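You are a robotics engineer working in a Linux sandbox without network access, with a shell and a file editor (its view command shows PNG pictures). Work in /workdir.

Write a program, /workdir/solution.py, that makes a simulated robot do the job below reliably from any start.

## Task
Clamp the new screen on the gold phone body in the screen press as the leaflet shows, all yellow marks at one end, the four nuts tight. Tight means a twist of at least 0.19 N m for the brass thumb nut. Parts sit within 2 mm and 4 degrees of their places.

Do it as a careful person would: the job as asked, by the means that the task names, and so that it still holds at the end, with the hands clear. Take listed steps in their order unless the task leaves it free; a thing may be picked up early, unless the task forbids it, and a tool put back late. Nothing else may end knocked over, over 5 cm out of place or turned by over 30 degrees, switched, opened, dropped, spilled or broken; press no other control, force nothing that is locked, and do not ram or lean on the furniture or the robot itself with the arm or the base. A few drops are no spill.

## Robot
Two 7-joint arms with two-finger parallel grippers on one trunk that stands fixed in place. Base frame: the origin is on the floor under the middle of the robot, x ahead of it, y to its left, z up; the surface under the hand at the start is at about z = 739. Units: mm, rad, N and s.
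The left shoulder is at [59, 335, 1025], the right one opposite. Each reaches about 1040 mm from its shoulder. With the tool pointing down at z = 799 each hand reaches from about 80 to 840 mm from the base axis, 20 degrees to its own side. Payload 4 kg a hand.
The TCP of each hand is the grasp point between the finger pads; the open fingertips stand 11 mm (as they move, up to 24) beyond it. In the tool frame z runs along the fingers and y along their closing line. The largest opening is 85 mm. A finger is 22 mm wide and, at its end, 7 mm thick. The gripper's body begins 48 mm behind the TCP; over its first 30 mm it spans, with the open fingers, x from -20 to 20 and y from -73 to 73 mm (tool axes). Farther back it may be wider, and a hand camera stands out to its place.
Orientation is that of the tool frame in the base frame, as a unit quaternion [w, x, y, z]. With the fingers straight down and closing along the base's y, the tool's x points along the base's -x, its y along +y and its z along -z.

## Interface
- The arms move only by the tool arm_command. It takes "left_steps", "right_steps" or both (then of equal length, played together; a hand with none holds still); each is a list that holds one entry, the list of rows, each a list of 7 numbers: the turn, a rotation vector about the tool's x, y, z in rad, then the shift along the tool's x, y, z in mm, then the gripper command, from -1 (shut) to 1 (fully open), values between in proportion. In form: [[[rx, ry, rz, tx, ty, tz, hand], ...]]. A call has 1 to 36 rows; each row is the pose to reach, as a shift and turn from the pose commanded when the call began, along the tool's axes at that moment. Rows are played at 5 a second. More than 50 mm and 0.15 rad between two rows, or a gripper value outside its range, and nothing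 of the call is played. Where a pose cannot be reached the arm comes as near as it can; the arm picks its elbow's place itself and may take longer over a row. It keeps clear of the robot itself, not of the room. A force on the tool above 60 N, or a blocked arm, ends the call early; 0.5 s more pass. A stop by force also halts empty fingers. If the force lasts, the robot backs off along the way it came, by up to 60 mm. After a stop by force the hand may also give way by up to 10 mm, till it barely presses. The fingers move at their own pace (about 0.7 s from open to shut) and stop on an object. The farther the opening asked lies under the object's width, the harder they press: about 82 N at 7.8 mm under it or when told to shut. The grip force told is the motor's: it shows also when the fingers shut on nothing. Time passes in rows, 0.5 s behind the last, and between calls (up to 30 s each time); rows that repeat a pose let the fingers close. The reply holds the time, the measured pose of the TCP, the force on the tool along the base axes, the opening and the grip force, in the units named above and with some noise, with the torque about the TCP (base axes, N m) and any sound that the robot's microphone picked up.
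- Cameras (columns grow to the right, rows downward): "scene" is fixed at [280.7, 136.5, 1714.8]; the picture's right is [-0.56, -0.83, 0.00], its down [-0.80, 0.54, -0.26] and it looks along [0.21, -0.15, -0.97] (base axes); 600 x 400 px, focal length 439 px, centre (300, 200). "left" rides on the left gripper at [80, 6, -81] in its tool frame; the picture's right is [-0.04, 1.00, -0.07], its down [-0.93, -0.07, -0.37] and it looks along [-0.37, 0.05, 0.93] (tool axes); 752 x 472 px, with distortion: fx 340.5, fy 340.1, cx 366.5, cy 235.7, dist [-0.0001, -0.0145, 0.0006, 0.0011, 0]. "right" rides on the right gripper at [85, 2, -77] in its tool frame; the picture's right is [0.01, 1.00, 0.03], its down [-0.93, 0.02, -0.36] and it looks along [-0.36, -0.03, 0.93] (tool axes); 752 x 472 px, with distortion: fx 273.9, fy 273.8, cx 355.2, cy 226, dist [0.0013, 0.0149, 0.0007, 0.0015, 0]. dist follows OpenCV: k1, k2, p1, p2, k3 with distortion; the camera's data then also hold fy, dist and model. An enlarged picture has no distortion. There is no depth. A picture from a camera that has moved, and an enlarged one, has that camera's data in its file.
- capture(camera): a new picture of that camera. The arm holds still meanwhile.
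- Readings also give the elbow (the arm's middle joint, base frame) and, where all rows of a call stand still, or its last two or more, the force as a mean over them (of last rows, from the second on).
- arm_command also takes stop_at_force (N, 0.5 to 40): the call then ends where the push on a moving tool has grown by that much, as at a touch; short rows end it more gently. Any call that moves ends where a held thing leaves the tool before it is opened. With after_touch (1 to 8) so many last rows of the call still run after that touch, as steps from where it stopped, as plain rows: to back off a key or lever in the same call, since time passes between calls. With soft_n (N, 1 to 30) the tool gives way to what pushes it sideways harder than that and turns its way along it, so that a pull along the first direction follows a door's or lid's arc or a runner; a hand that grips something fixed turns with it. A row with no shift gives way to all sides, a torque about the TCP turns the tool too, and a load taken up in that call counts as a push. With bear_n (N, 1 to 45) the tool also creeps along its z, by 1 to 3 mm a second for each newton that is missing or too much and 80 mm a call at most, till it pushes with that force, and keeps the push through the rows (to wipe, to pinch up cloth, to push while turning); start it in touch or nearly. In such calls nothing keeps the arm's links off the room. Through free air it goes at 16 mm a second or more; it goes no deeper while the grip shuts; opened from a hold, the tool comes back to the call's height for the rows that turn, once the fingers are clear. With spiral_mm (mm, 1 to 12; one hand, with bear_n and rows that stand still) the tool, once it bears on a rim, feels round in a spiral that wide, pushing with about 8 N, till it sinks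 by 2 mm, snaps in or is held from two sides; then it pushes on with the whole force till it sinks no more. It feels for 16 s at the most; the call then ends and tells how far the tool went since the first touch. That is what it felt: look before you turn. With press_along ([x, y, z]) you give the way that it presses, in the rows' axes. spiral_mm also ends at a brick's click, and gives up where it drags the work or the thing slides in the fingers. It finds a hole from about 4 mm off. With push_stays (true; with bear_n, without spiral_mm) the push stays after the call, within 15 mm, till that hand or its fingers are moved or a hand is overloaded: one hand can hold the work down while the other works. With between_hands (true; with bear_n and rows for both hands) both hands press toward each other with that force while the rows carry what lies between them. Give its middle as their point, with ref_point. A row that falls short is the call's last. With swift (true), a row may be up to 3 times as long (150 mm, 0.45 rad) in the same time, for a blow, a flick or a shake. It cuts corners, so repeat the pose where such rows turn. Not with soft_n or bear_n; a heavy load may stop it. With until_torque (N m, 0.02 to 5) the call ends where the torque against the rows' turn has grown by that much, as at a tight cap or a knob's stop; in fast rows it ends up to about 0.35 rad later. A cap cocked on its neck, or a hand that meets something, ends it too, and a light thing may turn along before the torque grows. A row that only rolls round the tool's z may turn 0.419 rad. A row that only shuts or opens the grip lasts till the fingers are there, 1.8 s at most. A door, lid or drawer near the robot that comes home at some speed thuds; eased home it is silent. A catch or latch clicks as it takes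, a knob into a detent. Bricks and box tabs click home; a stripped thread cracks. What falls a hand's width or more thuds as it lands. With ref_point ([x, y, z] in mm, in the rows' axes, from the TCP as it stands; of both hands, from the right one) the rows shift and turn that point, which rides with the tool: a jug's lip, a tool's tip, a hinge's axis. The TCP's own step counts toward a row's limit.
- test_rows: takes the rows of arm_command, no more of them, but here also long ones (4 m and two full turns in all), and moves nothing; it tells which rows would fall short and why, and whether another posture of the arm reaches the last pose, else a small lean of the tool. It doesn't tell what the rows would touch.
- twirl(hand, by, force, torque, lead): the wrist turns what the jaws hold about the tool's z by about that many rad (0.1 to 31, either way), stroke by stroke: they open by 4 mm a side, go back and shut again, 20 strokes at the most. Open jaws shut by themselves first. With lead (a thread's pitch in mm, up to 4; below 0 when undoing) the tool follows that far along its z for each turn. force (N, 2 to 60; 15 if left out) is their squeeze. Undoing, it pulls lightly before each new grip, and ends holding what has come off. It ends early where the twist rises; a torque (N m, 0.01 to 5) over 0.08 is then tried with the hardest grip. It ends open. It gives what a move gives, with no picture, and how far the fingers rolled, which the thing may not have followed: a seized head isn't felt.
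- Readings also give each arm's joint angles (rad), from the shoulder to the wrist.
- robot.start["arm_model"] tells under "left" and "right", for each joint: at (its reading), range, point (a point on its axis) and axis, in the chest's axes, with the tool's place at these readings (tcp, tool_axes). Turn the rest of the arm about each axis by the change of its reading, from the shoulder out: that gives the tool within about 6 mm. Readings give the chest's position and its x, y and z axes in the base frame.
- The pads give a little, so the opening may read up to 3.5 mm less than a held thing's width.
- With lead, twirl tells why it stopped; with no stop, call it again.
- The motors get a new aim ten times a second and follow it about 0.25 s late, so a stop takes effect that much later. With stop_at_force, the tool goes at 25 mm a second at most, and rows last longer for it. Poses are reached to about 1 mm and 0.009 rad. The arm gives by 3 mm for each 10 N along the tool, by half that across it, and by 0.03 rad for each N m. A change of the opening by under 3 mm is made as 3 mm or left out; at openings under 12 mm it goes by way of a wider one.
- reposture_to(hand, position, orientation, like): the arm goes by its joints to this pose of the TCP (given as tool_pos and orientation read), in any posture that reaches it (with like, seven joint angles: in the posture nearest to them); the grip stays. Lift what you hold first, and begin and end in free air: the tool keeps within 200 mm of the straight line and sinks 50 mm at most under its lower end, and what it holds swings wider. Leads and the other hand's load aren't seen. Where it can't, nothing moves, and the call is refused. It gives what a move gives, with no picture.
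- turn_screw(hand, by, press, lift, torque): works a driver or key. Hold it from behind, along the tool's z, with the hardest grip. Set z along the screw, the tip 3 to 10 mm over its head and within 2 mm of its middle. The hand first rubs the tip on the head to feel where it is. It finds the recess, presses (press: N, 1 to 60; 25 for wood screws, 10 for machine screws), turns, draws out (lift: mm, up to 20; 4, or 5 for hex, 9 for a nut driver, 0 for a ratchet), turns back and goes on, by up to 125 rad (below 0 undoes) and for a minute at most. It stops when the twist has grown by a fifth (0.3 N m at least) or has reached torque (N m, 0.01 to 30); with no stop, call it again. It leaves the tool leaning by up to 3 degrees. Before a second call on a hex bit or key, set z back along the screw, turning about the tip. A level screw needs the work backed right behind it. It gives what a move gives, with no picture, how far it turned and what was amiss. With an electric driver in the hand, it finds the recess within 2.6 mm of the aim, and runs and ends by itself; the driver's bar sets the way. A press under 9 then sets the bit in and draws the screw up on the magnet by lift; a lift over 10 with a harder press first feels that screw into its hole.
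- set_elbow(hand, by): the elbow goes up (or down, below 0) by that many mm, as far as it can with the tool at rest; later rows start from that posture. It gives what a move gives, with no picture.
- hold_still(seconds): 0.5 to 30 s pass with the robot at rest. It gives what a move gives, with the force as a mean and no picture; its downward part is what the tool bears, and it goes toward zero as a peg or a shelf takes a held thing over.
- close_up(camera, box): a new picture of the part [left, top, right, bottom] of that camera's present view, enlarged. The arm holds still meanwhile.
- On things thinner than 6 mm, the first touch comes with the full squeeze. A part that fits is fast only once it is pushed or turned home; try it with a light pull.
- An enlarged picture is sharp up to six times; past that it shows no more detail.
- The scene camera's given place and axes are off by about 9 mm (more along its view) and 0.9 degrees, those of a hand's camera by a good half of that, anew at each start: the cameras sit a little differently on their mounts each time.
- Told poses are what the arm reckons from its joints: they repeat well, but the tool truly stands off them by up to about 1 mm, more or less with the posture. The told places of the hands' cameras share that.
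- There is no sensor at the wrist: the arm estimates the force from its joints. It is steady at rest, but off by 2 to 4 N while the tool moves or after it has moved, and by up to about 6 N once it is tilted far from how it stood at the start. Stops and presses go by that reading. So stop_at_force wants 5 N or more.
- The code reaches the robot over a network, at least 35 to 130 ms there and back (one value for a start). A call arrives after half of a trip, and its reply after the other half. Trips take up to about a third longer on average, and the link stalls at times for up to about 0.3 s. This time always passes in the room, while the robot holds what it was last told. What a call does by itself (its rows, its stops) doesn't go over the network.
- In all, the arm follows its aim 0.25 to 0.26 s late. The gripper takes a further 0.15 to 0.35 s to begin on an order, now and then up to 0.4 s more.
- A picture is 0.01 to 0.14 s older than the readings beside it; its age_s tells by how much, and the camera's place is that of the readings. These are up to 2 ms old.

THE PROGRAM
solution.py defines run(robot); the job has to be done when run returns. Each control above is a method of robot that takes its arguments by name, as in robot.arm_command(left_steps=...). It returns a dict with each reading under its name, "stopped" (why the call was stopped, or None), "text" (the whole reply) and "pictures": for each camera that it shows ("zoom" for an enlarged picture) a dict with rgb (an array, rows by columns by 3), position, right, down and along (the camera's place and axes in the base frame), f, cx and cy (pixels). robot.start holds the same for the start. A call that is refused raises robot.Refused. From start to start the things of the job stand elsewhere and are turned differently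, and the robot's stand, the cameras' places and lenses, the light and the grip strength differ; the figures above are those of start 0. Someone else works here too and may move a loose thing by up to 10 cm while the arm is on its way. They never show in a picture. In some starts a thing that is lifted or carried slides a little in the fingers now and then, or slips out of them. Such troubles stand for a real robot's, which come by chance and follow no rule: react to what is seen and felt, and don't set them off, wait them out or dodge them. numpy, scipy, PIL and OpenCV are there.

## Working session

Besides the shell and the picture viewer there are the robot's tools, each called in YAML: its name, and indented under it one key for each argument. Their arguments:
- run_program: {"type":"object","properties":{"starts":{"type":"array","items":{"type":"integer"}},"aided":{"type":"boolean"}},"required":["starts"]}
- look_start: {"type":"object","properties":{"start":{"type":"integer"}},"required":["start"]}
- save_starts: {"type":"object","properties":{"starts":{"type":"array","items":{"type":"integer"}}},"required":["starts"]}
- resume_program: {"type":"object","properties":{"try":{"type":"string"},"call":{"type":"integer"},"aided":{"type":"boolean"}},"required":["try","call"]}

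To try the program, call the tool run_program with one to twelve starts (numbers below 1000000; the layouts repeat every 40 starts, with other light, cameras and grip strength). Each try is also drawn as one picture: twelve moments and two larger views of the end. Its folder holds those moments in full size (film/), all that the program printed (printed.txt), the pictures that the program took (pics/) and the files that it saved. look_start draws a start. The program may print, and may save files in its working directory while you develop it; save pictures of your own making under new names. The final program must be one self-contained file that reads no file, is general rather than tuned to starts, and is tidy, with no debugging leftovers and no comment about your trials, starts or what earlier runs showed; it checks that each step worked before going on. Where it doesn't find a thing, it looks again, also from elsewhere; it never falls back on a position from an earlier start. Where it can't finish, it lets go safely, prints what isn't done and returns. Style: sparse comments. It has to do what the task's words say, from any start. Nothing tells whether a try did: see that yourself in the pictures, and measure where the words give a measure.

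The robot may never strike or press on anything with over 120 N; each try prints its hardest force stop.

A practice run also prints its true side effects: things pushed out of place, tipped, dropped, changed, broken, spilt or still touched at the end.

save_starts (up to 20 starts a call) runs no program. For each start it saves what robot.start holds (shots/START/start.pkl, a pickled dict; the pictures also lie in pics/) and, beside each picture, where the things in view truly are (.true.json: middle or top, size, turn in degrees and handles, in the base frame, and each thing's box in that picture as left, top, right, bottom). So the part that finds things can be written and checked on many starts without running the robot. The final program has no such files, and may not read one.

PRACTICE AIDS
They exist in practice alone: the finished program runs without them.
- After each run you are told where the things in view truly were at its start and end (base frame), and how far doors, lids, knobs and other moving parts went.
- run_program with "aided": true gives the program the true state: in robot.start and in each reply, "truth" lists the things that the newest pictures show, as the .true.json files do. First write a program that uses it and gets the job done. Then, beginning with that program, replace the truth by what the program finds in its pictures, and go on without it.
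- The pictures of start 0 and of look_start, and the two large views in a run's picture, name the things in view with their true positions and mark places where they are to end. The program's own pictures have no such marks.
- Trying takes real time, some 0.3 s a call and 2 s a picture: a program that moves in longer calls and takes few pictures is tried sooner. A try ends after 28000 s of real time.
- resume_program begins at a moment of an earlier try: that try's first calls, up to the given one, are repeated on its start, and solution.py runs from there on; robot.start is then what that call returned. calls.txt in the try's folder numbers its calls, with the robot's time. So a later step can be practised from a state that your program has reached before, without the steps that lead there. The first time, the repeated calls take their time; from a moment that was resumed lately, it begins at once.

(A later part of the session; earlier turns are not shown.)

run_program:
  starts: [1,18]
  aided: true

```text
start 1: the program ran to its end; ended at 1700 s after 1012 calls; force stops 0; side effects: pr plate is still touched; pr foam was dropped, not set down; picture: runs/025_start1/film.png
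truly, at the start (base frame, mm): green mould end middle [786.0, -31.0, 749.0], turned -4.0 degrees; blue clamp bar middle [713.0, 200.0, 748.0], turned -94.0 degrees; green mould end middle [779.0, -138.0, 749.0], turned -4.0 degrees; blue clamp bar middle [661.0, -356.0, 748.0], turned 91.0 degrees; gold phone body middle [663.0, 106.0, 747.0], turned 79.0 degrees; new white screen middle [752.0, 101.0, 745.0], turned 94.0 degrees; orange foam pad middle [647.0, -256.0, 743.0], turned -94.0 degrees; black pressure plate middle [731.0, -262.0, 748.0], turned -94.0 degrees; brass thumb nut middle [673.0, 247.0, 743.0], turned -76.0 degrees; brass thumb nut middle [744.0, 236.0, 743.0], turned -101.0 degrees; brass thumb nut middle [650.0, -411.0, 743.0], turned 81.0 degrees; brass thumb nut middle [722.0, -402.0, 743.0], turned 61.0 degrees; screen press middle [682.0, -78.0, 766.0], turned -94.0 degrees; grey job board middle [710.0, -80.0, 737.0], turned -94.0 degrees; blue contact plate middle [605.0, -547.0, 747.0], turned -93.0 degrees
truly, at the end (base frame, mm): green mould end middle [675.0, -142.0, 763.0], turned -93.0 degrees; blue clamp bar middle [713.0, 201.0, 748.0], turned -94.0 degrees; green mould end middle [685.0, -11.0, 763.0], turned 86.0 degrees; blue clamp bar middle [660.0, -355.0, 748.0], turned 91.0 degrees; gold phone body middle [680.0, -77.0, 760.0], turned -94.0 degrees; new white screen middle [680.0, -76.0, 766.0], turned -94.0 degrees; orange foam pad middle [681.0, -75.0, 776.0], turned -113.0 degrees; black pressure plate middle [680.0, -77.0, 786.0], turned -94.0 degrees; brass thumb nut middle [672.0, 248.0, 743.0], turned -76.0 degrees; brass thumb nut middle [744.0, 236.0, 743.0], turned -101.0 degrees; brass thumb nut middle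 [649.0, -410.0, 743.0], turned 81.0 degrees; brass thumb nut middle [721.0, -401.0, 743.0], turned 61.0 degrees; screen press middle [680.0, -77.0, 766.0], turned -94.0 degrees; grey job board middle [709.0, -79.0, 737.0], turned -94.0 degrees; leaflet middle [941.0, -27.0, 863.0], turned -89.0 degrees
Trying the mould again: dropped over the seat for the test
Trying the mould again: dropped over the seat for the test
Trying the body again: dropped over the seat for the test
Trying the screen again: dropped over the seat for the test
Trying the foam again: dropped over the seat for the test
Trying the foam again: it does not sit in its place
Trying the foam again: it does not sit in its place
Trying the foam again: it does not sit in its place
Trying the foam again: it does not sit in its place
Trying the foam again: it does not sit in its place
Trying the plate again: dropped over the seat for the test
Trying the plate again: it does not go in
Trying the plate again: it does not go in
Trying the plate again: it does not go in
Trying the plate again: it does not go in
Trying the plate again: it does not go in
Trying the plate again: it does not go in
Trying the plate again: it does not go in
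Trying the plate again: it does not go in
Trying the plate again: it does not go in
Trying the plate again: it does not go in
Trying the plate again: it does not go in
Trying the plate again: it does not go in
1013 1700.3 , seat)
    ~~~~~^^^^^^^^^^^^
  File "solution.py", line 1334, in fill
    self.fit(leg, view, seat.entry * self.bench.scale, planner.failures)
    ~~~~~~~~^^^^^^^^^^^^^^^^^^^^^^^^^^^^^^^^^^^^^^^^^^^^^^^^^^^^^^^^^^^^
  File "solution.py", line 1359, in fit
    self.set_down(hand, leg.place, entry)
    ~~~~~~~~~~~~~^^^^^^^^^^^^^^^^^^^^^^^^
  File "solution.py", line 1746, in _set_down2
    return _set_down(self, hand, place, entry)
  File "solution.py", line 1527, in set_down
    self.sight(hand)
    ~~~~~~~~~~^^^^^^
  File "solution.py", line 1483, in sight
    view = hand.look([*part.surroundings(12), *landmarks])
  File "solution.py", line 739, in look
    picture = self.robot.close_up(camera=self.side, box=window)["pictures"]["zoom"]
              ~~~~~~~~~~~~~~~~~~~^^^^^^^^^^^^^^^^^^^^^^^^^^^^^^
  File "solution.py", line 1718, in call
    raise RuntimeError("cap")
RuntimeError: cap

1013 1700.3 end: real 2866 cpu 179 retries 23

start 18: the program ran to its end; ended at 568 s after 290 calls; force stops 0; side effects: none; picture: runs/025_start18/film.png
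truly, at the start (base frame, mm): green mould end middle [744.0, 162.0, 761.0], turned 176.0 degrees; blue clamp bar middle [646.0, 367.0, 761.0], turned 99.0 degrees; green mould end middle [752.0, 50.0, 761.0], turned -174.0 degrees; blue clamp bar middle [685.0, -175.0, 761.0], turned 101.0 degrees; gold phone body middle [621.0, 265.0, 760.0], turned 98.0 degrees; new white screen middle [693.0, 269.0, 758.0], turned 99.0 degrees; orange foam pad middle [626.0, -85.0, 758.0], turned -87.0 degrees; black pressure plate middle [725.0, -71.0, 761.0], turned -80.0 degrees; brass thumb nut middle [603.0, 422.0, 756.0], turned 168.0 degrees; brass thumb nut middle [663.0, 421.0, 756.0], turned -133.0 degrees; brass thumb nut middle [633.0, -223.0, 756.0], turned 68.0 degrees; brass thumb nut middle [699.0, -211.0, 756.0], turned 106.0 degrees; blue contact plate middle [602.0, -433.0, 759.0], turned -72.0 degrees; green radio board middle [675.0, -410.0, 759.0], turned -72.0 degrees; screen press middle [641.0, 90.0, 777.0], turned -87.0 degrees; grey job board middle [671.0, 92.0, 750.0], turned -87.0 degrees
truly, at the end (base frame, mm): green mould end middle [638.0, 150.0, 773.0], turned 93.0 degrees; blue clamp bar middle [640.0, 121.0, 795.0], turned 93.0 degrees; green mould end middle [644.0, 30.0, 773.0], turned -87.0 degrees; blue clamp bar middle [643.0, 59.0, 795.0], turned 93.0 degrees; gold phone body middle [642.0, 90.0, 771.0], turned -87.0 degrees; new white screen middle [641.0, 91.0, 776.0], turned -87.0 degrees; orange foam pad middle [641.0, 91.0, 780.0], turned -86.0 degrees; black pressure plate middle [642.0, 89.0, 787.0], turned -87.0 degrees; brass thumb nut middle [603.0, 422.0, 756.0], turned 168.0 degrees; brass thumb nut middle [663.0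, 421.0, 756.0], turned -133.0 degrees; brass thumb nut middle [633.0, -223.0, 756.0], turned 68.0 degrees; brass thumb nut middle [699.0, -211.0, 756.0], turned 106.0 degrees
Trying the mould again: dropped over the seat for the test
Trying the mould again: dropped over the seat for the test
Trying the body again: dropped over the seat for the test
Trying the screen again: it slipped out of the fingers
Trying the foam again: dropped over the seat for the test
Trying the plate again: dropped over the seat for the test
Trying the bar again: dropped over the seat for the test
Trying the bar again: dropped over the seat for the test
Not done, as test over. Still to fit: nut, nut, nut, nut.
 290  567.9 end: real 609 cpu 124 retries 8
```

```bash
cd /workdir && ls && wc -l dev/*.py && cat dev/lg.sh dev/sm.sh && ls -d */ tries/* 2>/dev/null | tail -20
```

```text
build.py
dev
mont.py
pics
runs
shots
solution.py
start0
summ.py
summ2.py
    15 dev/above.py
    27 dev/awk.py
    49 dev/base0.py
    26 dev/chain.py
    29 dev/cov.py
    64 dev/dev.py
    20 dev/dp.py
    27 dev/drops.py
    19 dev/ds.py
    32 dev/dsl.py
     9 dev/ed.py
    55 dev/fall.py
    32 dev/g1.py
    28 dev/g2.py
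    10 dev/g3.py
    31 dev/g4.py
    28 dev/g5.py
    95 dev/geo.py
    34 dev/lay.py
    21 dev/mkresume.py
    12 dev/nuts.py
    13 dev/ov.py
   322 dev/p1.py
   240 dev/p2.py
   178 dev/p3.py
   372 dev/p4.py
   556 dev/p5.py
     1 dev/quick.py
    56 dev/rp.py
    10 dev/show.py
    27 dev/t1.py
    39 dev/t2.py
    27 dev/t3.py
     8 dev/t4.py
    23 dev/t5.py
  2535 total
#!/bin/bash
# lg.sh run pattern
grep -hE "$2" /workdir/runs/$1*/log.txt | sed -E 's/^[0-9-]+\| *//; s/ +/ /g; s/\[ /[/g; s/ \]/]/g' | cut -c1-${3:-190}
#!/bin/bash
# sm.sh RUN regex width : per start
for d in /workdir/runs/$1_*; do echo "== ${d##*/}"; grep -hE "${2:-twist|tight\?|RETRY|pulled}" $d/log.txt | sed -E 's/^[0-9-]+\| *//; s/ +/ /g; s/\[ /[/g; s/ \]/]/g' | cut -c1-${3:-140} | awk '/twist/{l=$0;next} /tight\? True/{print l, "turned", $5; next} /tight\? False/{next} {print}'; done
dev/
pics/
runs/
shots/
start0/
```

```bash
cd /workdir && cat dev/p5.py
```

```text
# ---------------------------------------------------------------- planning

# Ways to hold a part: x, y and yaw of the pinch, width, depth of the fingertips, cost.
SHIFTS = (0, -7, 7, -20, 20, -35, 35)
PINCHES = dict(
    mould=[*((x, 0, 0, 13.9, 12, abs(x) / 15) for x in (0, -11, 11)),
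           *((0, y, 90, 75.8, 12, 2) for y in (2, 8, 16)),
           *((x, y, 90, 8.3, 12, 4) for x in (-33.75, 33.75) for y in (20, 23, 26))],
    body=[(x, 0, 0, 58, depth, abs(x) / 7 + 7 - depth) for x in SHIFTS for depth in (7, 5)],
    screen=[(x, 0, 0, 58, depth, abs(x) / 7 + cost)
            for x in SHIFTS for depth, cost in ((4, 0), (5, 0.8), (2.6, 2.8))],
    foam=[(x, 0, 0, 56.8, 5, abs(x) / 5) for x in SHIFTS],
    plate=[(x, 0, 0, 56.8, depth, abs(x) / 7 + 7 - depth) for x in SHIFTS for depth in (7, 5)],
    bar=[(x, 0, 0, 20, 5.8, abs(x) / 10) for x in SHIFTS],
    nut=[(0, 0, yaw, 25, depth, 11.5 - depth) for depth in (11.5, 7) for yaw in range(0, 180, 30)])
TILTS = (0, -7, 7, -14, 14, -21, 21, -28, 28)
LEANS = (0, -2.5, 2.5, -5, 5, -8, 8)
TIPS = [*((0, tilt, 0) for tilt in (0, -25, 25, -55, 55, -80, 80)),
        *((lean, 0, 0) for lean in (-20, 20, -40, 40))]
Grasp = namedtuple("Grasp", "pinch pose width opening")
Leg = namedtuple("Leg", "hand part grasp place aside")


def pinch_pose(pinch, scale, flip=0, tilt=0, lean=0):
    """The tool in the part's frame; it tilts about the closing line and leans across it."""
    x, y, yaw, width, depth, _ = pinch
    sines = np.abs(np.sin(np.radians((tilt, lean))))
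    tips = scale * np.array([x, y, -depth - width / 2 * sines[1]]) + (0, 0, PAD * sines[0])
    return (level(*tips, yaw + flip) @ frame(turn=(lean, 0, 0)) @ pointing_down(0, tilt)
            @ frame((0, 0, -fingertip(width * scale))))


def rough_pinches(points):
    """Cost, tool pose and width of pinches that close along y round the points."""
    shifts = (0, -15, 15, -38, 38) if points[:, 0].max() > 45 else (0,)
    for shift, depth, tilt in itertools.product(shifts, (22, 11, 3), (-42, -28, -14, 0, 14, 22, 29, 35)):
        _, across, up = points[np.abs(points[:, 0] - shift) < PAD + 2].T
        tips = max(up.min() + 1.5, up.max() - depth)
        across = across[up > tips - depth / 4]
        width, corner = np.ptp(across), np.clip(tilt / 6, -5, 5)
        height = tips + (PAD - abs(corner)) * abs(np.sin(np.radians(tilt)))
        if 6 < width < WIDEST - 2.5 and height < up.max() - 2.5:
            pose = (level(shift, across.min() + width / 2, height) @ pointing_down(0, tilt)
                    @ frame((-corner, 0, -fingertip(width))))
            yield abs(shift) / 10 + abs(tilt) / 20 + 30 / depth, pose, width


def crowding(obstacles, pose, opening):
    points = apply(pose, hand_points(opening))
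    near = obstacles[beyond_faces(obstacles, points[::8]).max(1).min(1) < 30]
    gap = clearance(near, points) if len(near) else 30
    return max(0, 4 - gap) if gap > 0.7 else np.inf


def strain_at(bench, hand, pose):
    sideways = apply(pose, [(0, 0, 0), (0, 0, -WRIST)])[:, 1] - bench.room[1, 3]
    if min(hand.sign * sideways) < -150 or not hand.reaches(pose):
        return np.inf
    return max(hand.strain(pose), hand.strain(bench.lifted(pose, 5)))


class Planner:
    """Chooses the legs that bring a part to one seat."""

    def __init__(self, bench, seat):
        self.bench, self.kind = bench, seat.kind
        self.places = [level(*bench.scale * np.array(seat[1:4]), seat.yaw + turn)
                       for turn in range(0, 360, PERIOD[seat.kind])]
        self.failures, self.detours = Counter(), 0

    def grasps(self, part):
        """Pairs of cost and grasp for an upright part."""
        scale = self.bench.scale
        tilt_cost = (2 if part.shape.height < 6 else 1) / 7
        lean_cost = 0.8 if part.kind in ("body", "plate", "bar") else 2
        for pinch, flip, tilt, lean in itertools.product(PINCHES[part.kind], (0, 180), TILTS, LEANS):
            pose, width = pinch_pose(pinch, scale, flip, tilt, lean), pinch[3] * scale
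            cost = (pinch[5] + 2 * self.failures[pinch]
                    + max(-tilt, 1.5 * tilt) * tilt_cost + abs(lean) * lean_cost)
            for spare, extra_cost in ((11, 0), (6, 2)):
                if width + spare < WIDEST + 2:
                    yield cost + extra_cost, Grasp(pinch, pose, width, min(int(width + spare), WIDEST))

    def ways_to_seat(self, part):
        return ((cost, grasp, self.places) for cost, grasp in self.grasps(part))

    def ways_aside(self, part):
        places = self.bench.free_places(part, np.eye(4))
        return ((cost, grasp, places) for cost, grasp in self.grasps(part))

    def ways_to_tip(self, part):
        """Ways that tip a fallen part toward upright as they lay it aside."""
        points = part.outline()
        x, y = part.pose[:2, int(abs(part.pose[2, 0]) > 0.8)]
        for yaw in range(0, 360, 30 if part.kind == "nut" and slant(part.pose) > 160 else 90):
            axes = level(*(points.min(0) + points.max(0)) / 2, np.degrees(np.arctan2(y, x)) + yaw)
            lying, local = inv(axes) @ part.pose, apply(inv(axes), points)
            for tip in (frame(turn=turn) for turn in TIPS):
                places, heights = self.bench.free_places(part, tip @ lying), apply(tip, local)[:, 2]
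                for index, (cost, pose, width) in enumerate(rough_pinches(local)):
                    grasp = Grasp((yaw, index), inv(lying) @ pose, width, min(int(width + 10), WIDEST))
                    cost += slant(tip @ lying) / 5 + np.ptp(heights) / 4 + 2 * self.failures[grasp.pinch]
                    if apply(tip @ pose, hand_points(int(width + 7)))[:, 2].min() > heights.min():
                        yield cost, grasp, places
                        yield cost + 4, grasp._replace(opening=min(int(width + 5), WIDEST)), places

    def ways_to_push(self, part):
        """Ways for the shut fingers to push a part clear that lies too near the press for a pinch."""
        solids = part.solids()
        for index, (axes, place, cramped) in enumerate(self.bench.slides(part)):
            local = apply(inv(axes), part.outline())
            rear = local[np.argsort(local[:, 0] + 999 * (np.abs(local[:, 1]) > PAD))[:8]]
            for side, yaw, tilt in itertools.product((0, -7, 7), range(0, 360, 90), TILTS):
                height = rear[:, 2].min() + min(3, part.shape.height / 2) + PAD * abs(np.sin(np.radians(tilt)))
                tool = pointing_down(yaw, tilt) @ frame((0, 0, -fingertip(0)))
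                poses = (axes @ frame((rear[0, 0] - gap, side, height)) @ tool for gap in itertools.count(10))
                pose = next(pose for pose in poses if clearance(solids, apply(pose, hand_points(0))) > 2.5)
                cost = abs(tilt) / 7 + abs(side) / 4 + 5 * cramped + 4 * self.failures[index]
                yield cost, Grasp(index, inv(part.pose) @ pose, 0, 0), [place]

    def easiest(self, parts, ways):
        """The least effort with which one of the parts goes one of its ways, and that leg."""
        bench, least, best = self.bench, np.inf, None
        aside = ways != self.ways_to_seat
        for part, hand in itertools.product(parts, bench.hands):
            before, after = bench.obstacles(), bench.obstacles([part])
            for cost, grasp, places in sorted(ways(part), key=lambda way: way[0]):
                if cost >= least:
                    break
                start = part.pose @ grasp.pose
                roll = hand.posture(start)[2]
                cost += 0.7 * hand.parked + strain_at(bench, hand, start) + abs(roll - hand.roll) / 300
                if cost < least:
                    cost += crowding(before, start, grasp.opening)
                for place in places if cost < least else ():
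                    end = bench.press @ place @ grasp.pose
                    effort = (cost + strain_at(bench, hand, end) + norm((end - start)[:2, 3]) / 100
                              + abs(hand.posture(end)[2] - roll) / 150)
                    if effort < least:
                        effort += min(gap + crowding(after, raised(end, gap), int(grasp.width + 7))
                                      for gap in {0, 9 * aside})
                    if effort < least and all(map(hand.reaches, hand.route(*map(bench.lifted, (start, end))))):
                        least, best = effort, Leg(hand, part, grasp, place, aside)
        log(1, "plan", self.kind, ways.__name__, "%.1f" % least, *([best.hand.side, "w %.0f/%d" % best.grasp[2:4], best.grasp.pose[:3, 3], *["tilt %.0f lean %.0f roll %.0f |" % (*np.degrees(np.arcsin((p @ best.grasp.pose)[2, :2])), best.hand.posture(p @ best.grasp.pose)[2]) for p in (best.part.pose, bench.press @ best.place)], bench.where(bench.press @ best.place)] if best else []))  # DEV
        return least, best

    def next_leg(self):
        bench = self.bench
        if not bench.loose(self.kind):
            bench.survey()
        parts = list(filter(bench.on_press, bench.loose(self.kind))) or bench.loose(self.kind)
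        if not parts:
            raise GiveUp(f"no {self.kind} was found")
        upright = [part for part in parts if slant(part.pose) < 45]
        effort, leg = self.easiest(upright, self.ways_to_seat)
        if effort > 16 + 10 * self.detours:
            detour, first = self.easiest(upright, self.ways_aside)
            if detour + 6 < effort:
                self.detours += 1
                return first
        for ways in (self.ways_to_tip, self.ways_to_push):
            leg = leg or self.easiest(parts, ways)[1]
        if not leg:
            raise GiveUp(f"the {self.kind} cannot be reached")
        return leg


ARC_STEP = 7.5


def turning_arc(hand, axis, grasp_pose):
    """The longest row of reachable tool poses that turns a nut clockwise."""
    poses = [axis @ level(0, 0, 0, -yaw) @ grasp_pose for yaw in np.arange(0, 720, ARC_STEP)]
    arcs = [list(arc) for easy, arc in itertools.groupby(poses, hand.reaches) if easy]
    return max(arcs, key=len, default=[])


def nearest_index(arc, pose):
    if len(arc) < 8:
        raise Retry("the hand cannot turn it there")
    return int(np.argmin([norm(turn_of(inv(pose) @ each)) for each in arc]))


# --------------------------------------------------------------------- job

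BUNCHED = 22
NUT_WIDTH, NUT_TRAVEL = 25, 7.5
TIGHT, SNUG, AMPLE = 0.19, 0.3, 0.42
NUDGES = ((0, 0), (0, 0), (0.8, 0), (-0.8, 0), (0, 0.8), (0, -0.8))


class Job:
    def __init__(self, robot):
        self.mishaps = (Retry, robot.Refused)
        self.bench = Bench(robot)
        self.least_support, self.under_way = 0, False

    def work(self):
        bench = self.bench
        bench.find_press()
        for hand in bench.hands[::-1]:
            if not any(bench.calibrate(hand) for _ in range(3)):
                raise GiveUp("the press could not be measured")
            bench.search(-190 * hand.sign, 20, [0])
        bench.survey()
        for seat in SEATS:
            self.fill(seat)

    def fill(self, seat):
        """Gets a part into the seat, and looks for it anew whenever it ends elsewhere."""
        planner = Planner(self.bench, seat)
        for attempt in range(14):
            self.least_support = max(0.55, 0.72 - 0.06 * attempt)
            leg = planner.next_leg()
            try:
                view = self.approach(leg)
                if not leg.aside:
                    self.fit(leg, view, seat.entry * self.bench.scale, planner.failures)
                    leg.part.seat, leg.part.pose = seat, self.bench.press @ leg.place
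                    return
                if leg.grasp.width:
                    self.pick(leg, planner.failures)
                    self.lay_down(leg.hand, leg.place)
                else:
                    self.push(leg, planner.failures)
            except self.mishaps as trouble:
                print(f"Trying the {seat.kind} again: {trouble}")
                log(0, "RETRY", seat.kind, trouble)  # DEV
                self.free(leg.hand)
            self.bench.find_again(leg.part)
        raise GiveUp(f"the {seat.kind} could not be fitted")

    def fit(self, leg, view, entry, failures):
        """Seats the part; one that has fallen into its seat is taken up again and set down by hand."""
        hand, is_nut = leg.hand, leg.part.kind == "nut"
        fallen, self.under_way = self.under_way, False
        if fallen or not self.sits(leg, view, NUT_TRAVEL):
            self.pick(leg, failures)
            if is_nut:
                self.start_thread(hand, raised(leg.place, NUT_TRAVEL), entry)
            else:
                self.under_way = True
                self.set_down(hand, leg.place, entry)
                self.under_way = False
                self.release(hand)
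        if is_nut:
            self.run_down(hand, leg.part, hand.press @ leg.place)
        if not self.sits(leg, self.locate(hand, leg.part, 2, FINE)):
            raise Retry("it does not sit in its place")

    def locate(self, hand, part, lean, reaches):
        """Measures a part that lies under the hand."""
        bench = self.bench
        points = part.surroundings(14)
        view = hand.look(np.r_[points, bench.landmarks()] if bench.on_press(part) else points)
        others, upright = bench.solids([part]), np.abs(part.pose[2, :3]) > 0.7
        slack = np.r_[np.where(upright, 1.5, 5), np.where(upright, 5, lean)]
        guesses = [part.pose @ frame((x, 0, 0)) for x in (0, -6, 6)]
        pose, support = best_fit(view, part.shape, guesses, slack, others, reaches)
        share = colour_share(view, part.shape, pose, others)
        log(1, "locate", part.kind, bench.where(pose), "%.2f c%.2f" % (support, share), (inv(part.pose) @ pose)[:3, 3], turn_of(inv(part.pose) @ pose), truth(Part(part.kind, part.shape, pose)))  # DEV
        if support < self.least_support or share < 0.3:
            raise Retry("it is not where it was")
        part.pose = pose
        return view

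    def sits(self, leg, view, thread_left=0):
        """Whether the part is in its seat; a nut may still have that much thread to go."""
        if not self.bench.on_press(leg.part):
            return False
        error = inv(self.bench.press_in(view) @ leg.place) @ leg.part.pose
        aside, above = norm(error[:2, 3]), error[2, 3]
        log(0, "placed", leg.part.kind, "off", error[:3, 3], turn_of(error))  # DEV
        if leg.part.kind == "nut":
            return aside < 4 and -4 < above < thread_left + 2.5 and slant(error) < 12
        return aside < 1.8 and abs(above) < 2.5 and max(abs(heading(error)), slant(error)) < 3

    def approach(self, leg):
        expected = leg.part.pose @ leg.grasp.pose
        leg.hand.grip = leg.grasp.opening
        self.bench.travel(leg.hand, self.bench.lifted(expected))
        view = self.locate(leg.hand, leg.part, 0.4, NEAR)
        change = inv(expected) @ leg.part.pose @ leg.grasp.pose
        if norm(change[:3, 3]) > 6 or norm(turn_of(change)) > 6:
            raise Retry("it lies differently")
        return view

    def pick(self, leg, failures):
        hand, part, grasp = leg[:3]
        goal = part.pose @ grasp.pose
        short = goal @ frame((0, 0, -12))
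        failures[grasp.pinch] += 1
        if hand.feel([raised(short, 25), short, goal], 5, 9) and hand.pose[2, 3] > goal[2, 3] + 1.5:
            raise Retry("the fingers met something")
        hand.hold = self.bunch_up(leg) if part.kind == "foam" else self.pinch(leg)
        hand.part, hand.grasp = part, grasp
        if hand.feel([raised(hand.aim, 15)], 5, 13):
            self.check_hold(hand)
            self.release(hand)
            raise Retry("it is stuck")
        failures[grasp.pinch] -= 1

    def pinch(self, leg):
        hand, part, grasp = leg[:3]
        hand.set_grip(grasp.width - (5.5 if part.kind == "nut" else 4.5))
        while leg.aside and hand.grip > 0 and not hand.pinches() and not hand.deflected():
            hand.set_grip(hand.grip - 12)
        log(1, "gripped", part.kind, "%.1f" % grasp.width, hand.opening, hand.force, hand.pose[:3, 3] - (part.pose @ grasp.pose)[:3, 3])  # DEV
        if not hand.pinches() or hand.deflected() or hand.opening > grasp.width + 2.5 + 5 * leg.aside:
            hand.set_grip(grasp.opening)
            raise Retry("the fingers did not get hold")
        return inv(grasp.pose)

    def bunch_up(self, leg):
        """The foam is too limp for a pinch, so the fingertips skim its bed and gather it."""
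        bench, (hand, part, grasp) = self.bench, leg[:3]
        narrow, grazing = BUNCHED * bench.scale, 50 * bench.scale
        if bench.on_press(part):
            hand.follow([raised(hand.aim, fingertip(grazing) - fingertip(grasp.width))])
        else:
            hand.feel([raised(hand.aim, -20)], 1.5, 6)
            hand.follow([raised(hand.aim, fingertip(grazing) - fingertip(grasp.opening))])
        for _ in range(4):
            hand.set_grip(grazing)
            if not hand.pinches():
                break
            hand.set_grip(grasp.opening)
            hand.follow([raised(hand.aim, 1.2)])
        else:
            raise Retry("something hard lies between the fingers")
        for opening in np.linspace(grazing, narrow, 3)[1:]:
            hand.set_grip(opening)
        log(1, "bunched", hand.opening, hand.force, truth(part))  # DEV
        return inv(grasp.pose @ frame((0, 0, fingertip(grasp.width) - fingertip(narrow) - 1.5)))

    def push(self, leg, failures):
        hand, part, grasp = leg[:3]
        failures[grasp.pinch] += 1
        start = part.pose @ grasp.pose
        if hand.feel([raised(start, 25), start], 4, 8):
            hand.follow([raised(hand.aim, 1.5)])
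        hand.feel([level(*(self.bench.press @ leg.place - part.pose)[:2, 3], 0) @ hand.aim], 3, 12)
        log(1, "pushed", hand.pose[:3, 3] - start[:3, 3], hand.force)  # DEV
        part.pose = level(*(hand.pose - start)[:2, 3], 0) @ part.pose
        self.withdraw(hand)

    def check_hold(self, hand):
        hand.part.pose = hand.pose @ hand.hold
        if hand.part.kind != "foam" and not hand.pinches():
            hand.part = None
            raise Retry("it slipped out of the fingers")

    def carry(self, hand, pose):
        """Takes the held part over the pose, clear of everything."""
        outline = apply(hand.hold, hand.part.shape.edges[:, :3])
        droop = 25 * (hand.part.kind == "foam")
        try:
            for goal in (hand.aim, pose @ inv(hand.hold)):
                hand.move(self.bench.lifted(goal, max(droop, -min(outline @ goal[2, :3]) - 35)))
        finally:
            self.check_hold(hand)

    def sight(self, hand, landmarks=()):
        """Measures how the part lies in the fingers."""
        self.check_hold(hand)
        part = hand.part
        view = hand.look([*part.surroundings(12), *landmarks])
        others = self.bench.solids([part])
        if part.kind == "foam":
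            share = colour_share(view, part.shape, part.pose, others)
            log(1, "sight foam c%.2f" % share, truth(part))  # DEV
            if share < 0.3:
                hand.part = None
                raise Retry("it slipped out of the fingers")
            return view
        closing = np.abs(hand.hold[1, :3]) > 0.7
        slack = np.r_[np.where(closing, 0.5, 2), np.where(closing, 5, 2)]
        guesses = [hand.pose @ frame((x, 0, 0), (0, turn, 0)) @ hand.hold
                   for x, turn in itertools.product((0, -6, 6), (0, -8, 8))]
        pose, support = best_fit(view, part.shape, guesses, slack, others)
        log(1, "sight", part.kind, "%.2f c%.2f" % (support, colour_share(view, part.shape, pose, others)), (inv(part.pose) @ pose)[:3, 3], turn_of(inv(part.pose) @ pose), truth(Part(part.kind, part.shape, pose)))  # DEV
        if support < self.least_support - 0.05:
            raise Retry("it lies askew in the fingers")
        part.pose, hand.hold = pose, hand.mount @ inv(view.told) @ pose
        return view

    def lower(self, hand, pose, entry):
        """Feels the held part down to the pose; tells whether it, or a fingertip under it, got there."""
        goal = pose @ inv(hand.hold)
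        underside = apply(pose, hand.part.shape.edges[:, :3])[:, 2].min()
        overhang = underside - apply(goal, hand_points(int(hand.opening)))[:, 2].min()
        overrun = dict(foam=0, nut=6).get(hand.part.kind, 3)
        way = [raised(goal, entry + 2), raised(goal, -overrun)]
        for _ in range(3):
            hand.feel(way, 2, 8)
            self.check_hold(hand)
            height = hand.pose[2, 3] - goal[2, 3]
            log(1, "down", hand.part.kind, hand.pose[:3, 3] - goal[:3, 3], hand.force)  # DEV
            if height < np.clip(entry / 3, 1.7, 3.5) or abs(height - overhang) < 1.5:
                return True
            way = [raised(hand.aim, -height - overrun)]
        return False

    def set_down(self, hand, place, entry):
        """Lowers the held part until it rests at a place in the press."""
        bench = self.bench
        self.carry(hand, hand.press @ place)
        target = bench.press_in(self.sight(hand, bench.landmarks())) @ place
        for x, y in NUDGES:
            hand.feel([raised(target @ inv(hand.hold), entry + 4)], 5, 10)
            self.sight(hand)
            if self.lower(hand, target @ frame((x, y, 0)), entry):
                hand.part.pose = target
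                return
        raise Retry("it does not go in")

    def lay_down(self, hand, place):
        target = self.bench.press @ place
        self.carry(hand, target)
        hand.feel([raised(target @ inv(hand.hold), 12)], 5, 10)
        self.lower(hand, target, 9)
        self.release(hand, 26)

    def release(self, hand, back=10):
        if hand.part.kind == "foam":
            for opening in np.linspace(hand.grip, hand.grasp.width, 4)[1:]:
                hand.set_grip(opening)
        hand.set_grip(hand.opening + 7.5)
        hand.part = None
        self.withdraw(hand, back)

    def withdraw(self, hand, back=10):
        if self.bench.lifted(hand.aim)[2, 3] > hand.aim[2, 3] + 4:
            steps = [hand.aim @ frame((0, 0, -way)) for way in np.linspace(0, back, 1 + back // 8)[1:]]
            hand.follow([*steps, *hand.route(steps[-1], self.bench.lifted(steps[-1]))])

    def free(self, hand):
        """Lays down what the hand still holds, and lifts it clear."""
        def effort(place):
            pose = bench.press @ place @ inv(hand.hold)
            return (strain_at(bench, hand, pose) + abs(hand.posture(pose)[2] - hand.roll) / 90
                    + norm((pose - hand.pose)[:3, 3]) / 100)

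        bench = self.bench
        if hand.part:
            attitude = np.eye(4) if slant(hand.hold) > 135 else frame(turn=turn_of(hand.pose @ hand.hold))
            for place in sorted(bench.free_places(hand.part, attitude), key=effort)[:9:4]:
                try:
                    self.lay_down(hand, place)
                except self.mishaps as trouble:
                    print(f"While laying a part down: {trouble}")
                if not hand.part:
                    break
            else:
                raise GiveUp(f"the {hand.part.kind} cannot be laid down")
        self.withdraw(hand)

    def start_thread(self, hand, place, entry):
        """Sets the held nut on its stud, gives it half a turn and tries it with a light pull."""
        arc = turning_arc(hand, hand.press @ place, inv(hand.hold))
        start = arc[max(0, min(nearest_index(arc, hand.aim), len(arc) - 26))]
        self.set_down(hand, inv(hand.press) @ start @ hand.hold, entry)
        axis = hand.part.pose
        arc = turning_arc(hand, axis, inv(axis) @ raised(hand.aim, (hand.pose - hand.aim)[2, 3] - 2))
        at = nearest_index(arc, hand.aim)
        hand.follow([*hand.route(hand.aim, arc[at]), *arc[at + 1:at + 26]], until_torque=SNUG)
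        hand.follow([hand.pose])
        self.check_hold(hand)
        z0 = hand.pose[2, 3]  # DEV
        if not hand.feel([raised(hand.aim, 8)], 1.5, 8):
            raise Retry("the thread did not take it")
        log(0, "pulled", hand.pose[2, 3] - z0, hand.force, "height", (hand.part.pose - axis)[2, 3] + NUT_TRAVEL)  # DEV
        hand.part = None
        hand.set_grip(hand.opening + 9)

    def run_down(self, hand, nut, seat):
        """Turns the nut stroke by stroke until it is tight."""
        scale = self.bench.scale
        width, travel = NUT_WIDTH * scale, np.clip((nut.pose - seat)[2, 3], 0, NUT_TRAVEL)
        axis = raised(level(*seat[:3, 3]), travel)
        arcs = [turning_arc(hand, axis, pinch_pose(PINCHES["nut"][0], scale, 0, tilt))
                for tilt in (0, -12, -20, -27)]
        arc = max(arcs, key=lambda arc: len(arc) + (slant(arc[0]) / 4 if arc else 0))
        at, turned = nearest_index(arc, hand.aim), 120
        stride = 3 if slant(arc[0]) > 179 else 1
        log(1, "arc", len(arc) * ARC_STEP, 180 - slant(arc[0]))  # DEV
        hand.move(arc[at])
        idle_twists = []
        for _ in range(50):
            stroke = [raised(pose, -min(turned / 360, travel)) for pose in arc]
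            idle_twists.append(hand.twist)
            hand.follow(stroke[:at + 1:stride][::-1])
            idle_twists.append(hand.twist)
            hand.set_grip(width - 7)
            if not hand.pinches():
                hand.set_grip(width + 8)
                raise Retry("it came off the stud")
            overdue = turned / 360 > travel + 1
            resisted = hand.follow(stroke[stride::stride], until_torque=TIGHT if overdue else SNUG)
            steps_left = len(arc) - nearest_index(arc, hand.aim)
            log(1, "stroke", (len(arc) - steps_left) * ARC_STEP, turned, (resisted or "")[:60], hand.opening, hand.force, hand.twist, truth(nut))  # DEV
            tight = resisted and self.pull_up(hand, axis, steps_left, np.mean(idle_twists))
            hand.set_grip(width + 8)
            at = nearest_index(arc, hand.aim)
            turned += at * ARC_STEP
            if resisted:  # DEV
                log(0, "tight?", tight, turned, truth(nut))  # DEV
            if _S.get("quick"):  # DEV
                tight, travel = True, min(travel, 2.2)  # DEV
            if tight:
                nut.pose = raised(axis, -travel)
                self.withdraw(hand)
                return
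            if turned / 360 > travel + 3.5:
                break
            if resisted:
                hand.move(stroke[at])
        raise Retry("it does not get tight")

    def pull_up(self, hand, axis, steps, idle_twist):
        """Turns on in small steps with the hardest grip, and tells whether the nut is tight.

        The twist reading is noisy, so it must either be ample, or be backed up by
        the fingers being forced apart as they ride over the corners of the nut.
        """
        if steps < 5:
            return False
        hand.set_grip(0)
        twists, openings = [0], [hand.opening]
        for step in range(min(steps, 11)):
            hand.follow([axis @ level(0, 0, 0, -yaw) @ inv(axis) @ hand.aim for yaw in (3, 6)])
            twists.append(hand.twist - idle_twist)
            openings.append(hand.opening)
            peak = np.convolve(twists, (0.5, 0.5), "valid").max()
            log(1, "twist", np.array(twists), np.array(openings), "%.2f base %.2f" % (peak, idle_twist))  # DEV
            if peak > AMPLE or (peak > TIGHT and hand.opening > min(openings) + 0.8):
                return True
            if step > 2 and peak < 0.7 * TIGHT and np.ptp(openings) < 0.5:
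                break
        return False


def run(robot):
    job = Job(robot)
    try:
        job.work()
    except (GiveUp, *job.mishaps) as reason:
        filled = [part.seat for part in job.bench.parts]
        left = ", ".join(seat.kind for seat in SEATS if seat not in filled)
        print(f"Not done, as {reason}. Still to fit: {left}.")
    for hand in job.bench.hands:
        try:
            job.free(hand)
            job.bench.park(hand)
        except (GiveUp, *job.mishaps) as reason:
            print(f"The {hand.side} hand is not clear, as {reason}.")
```

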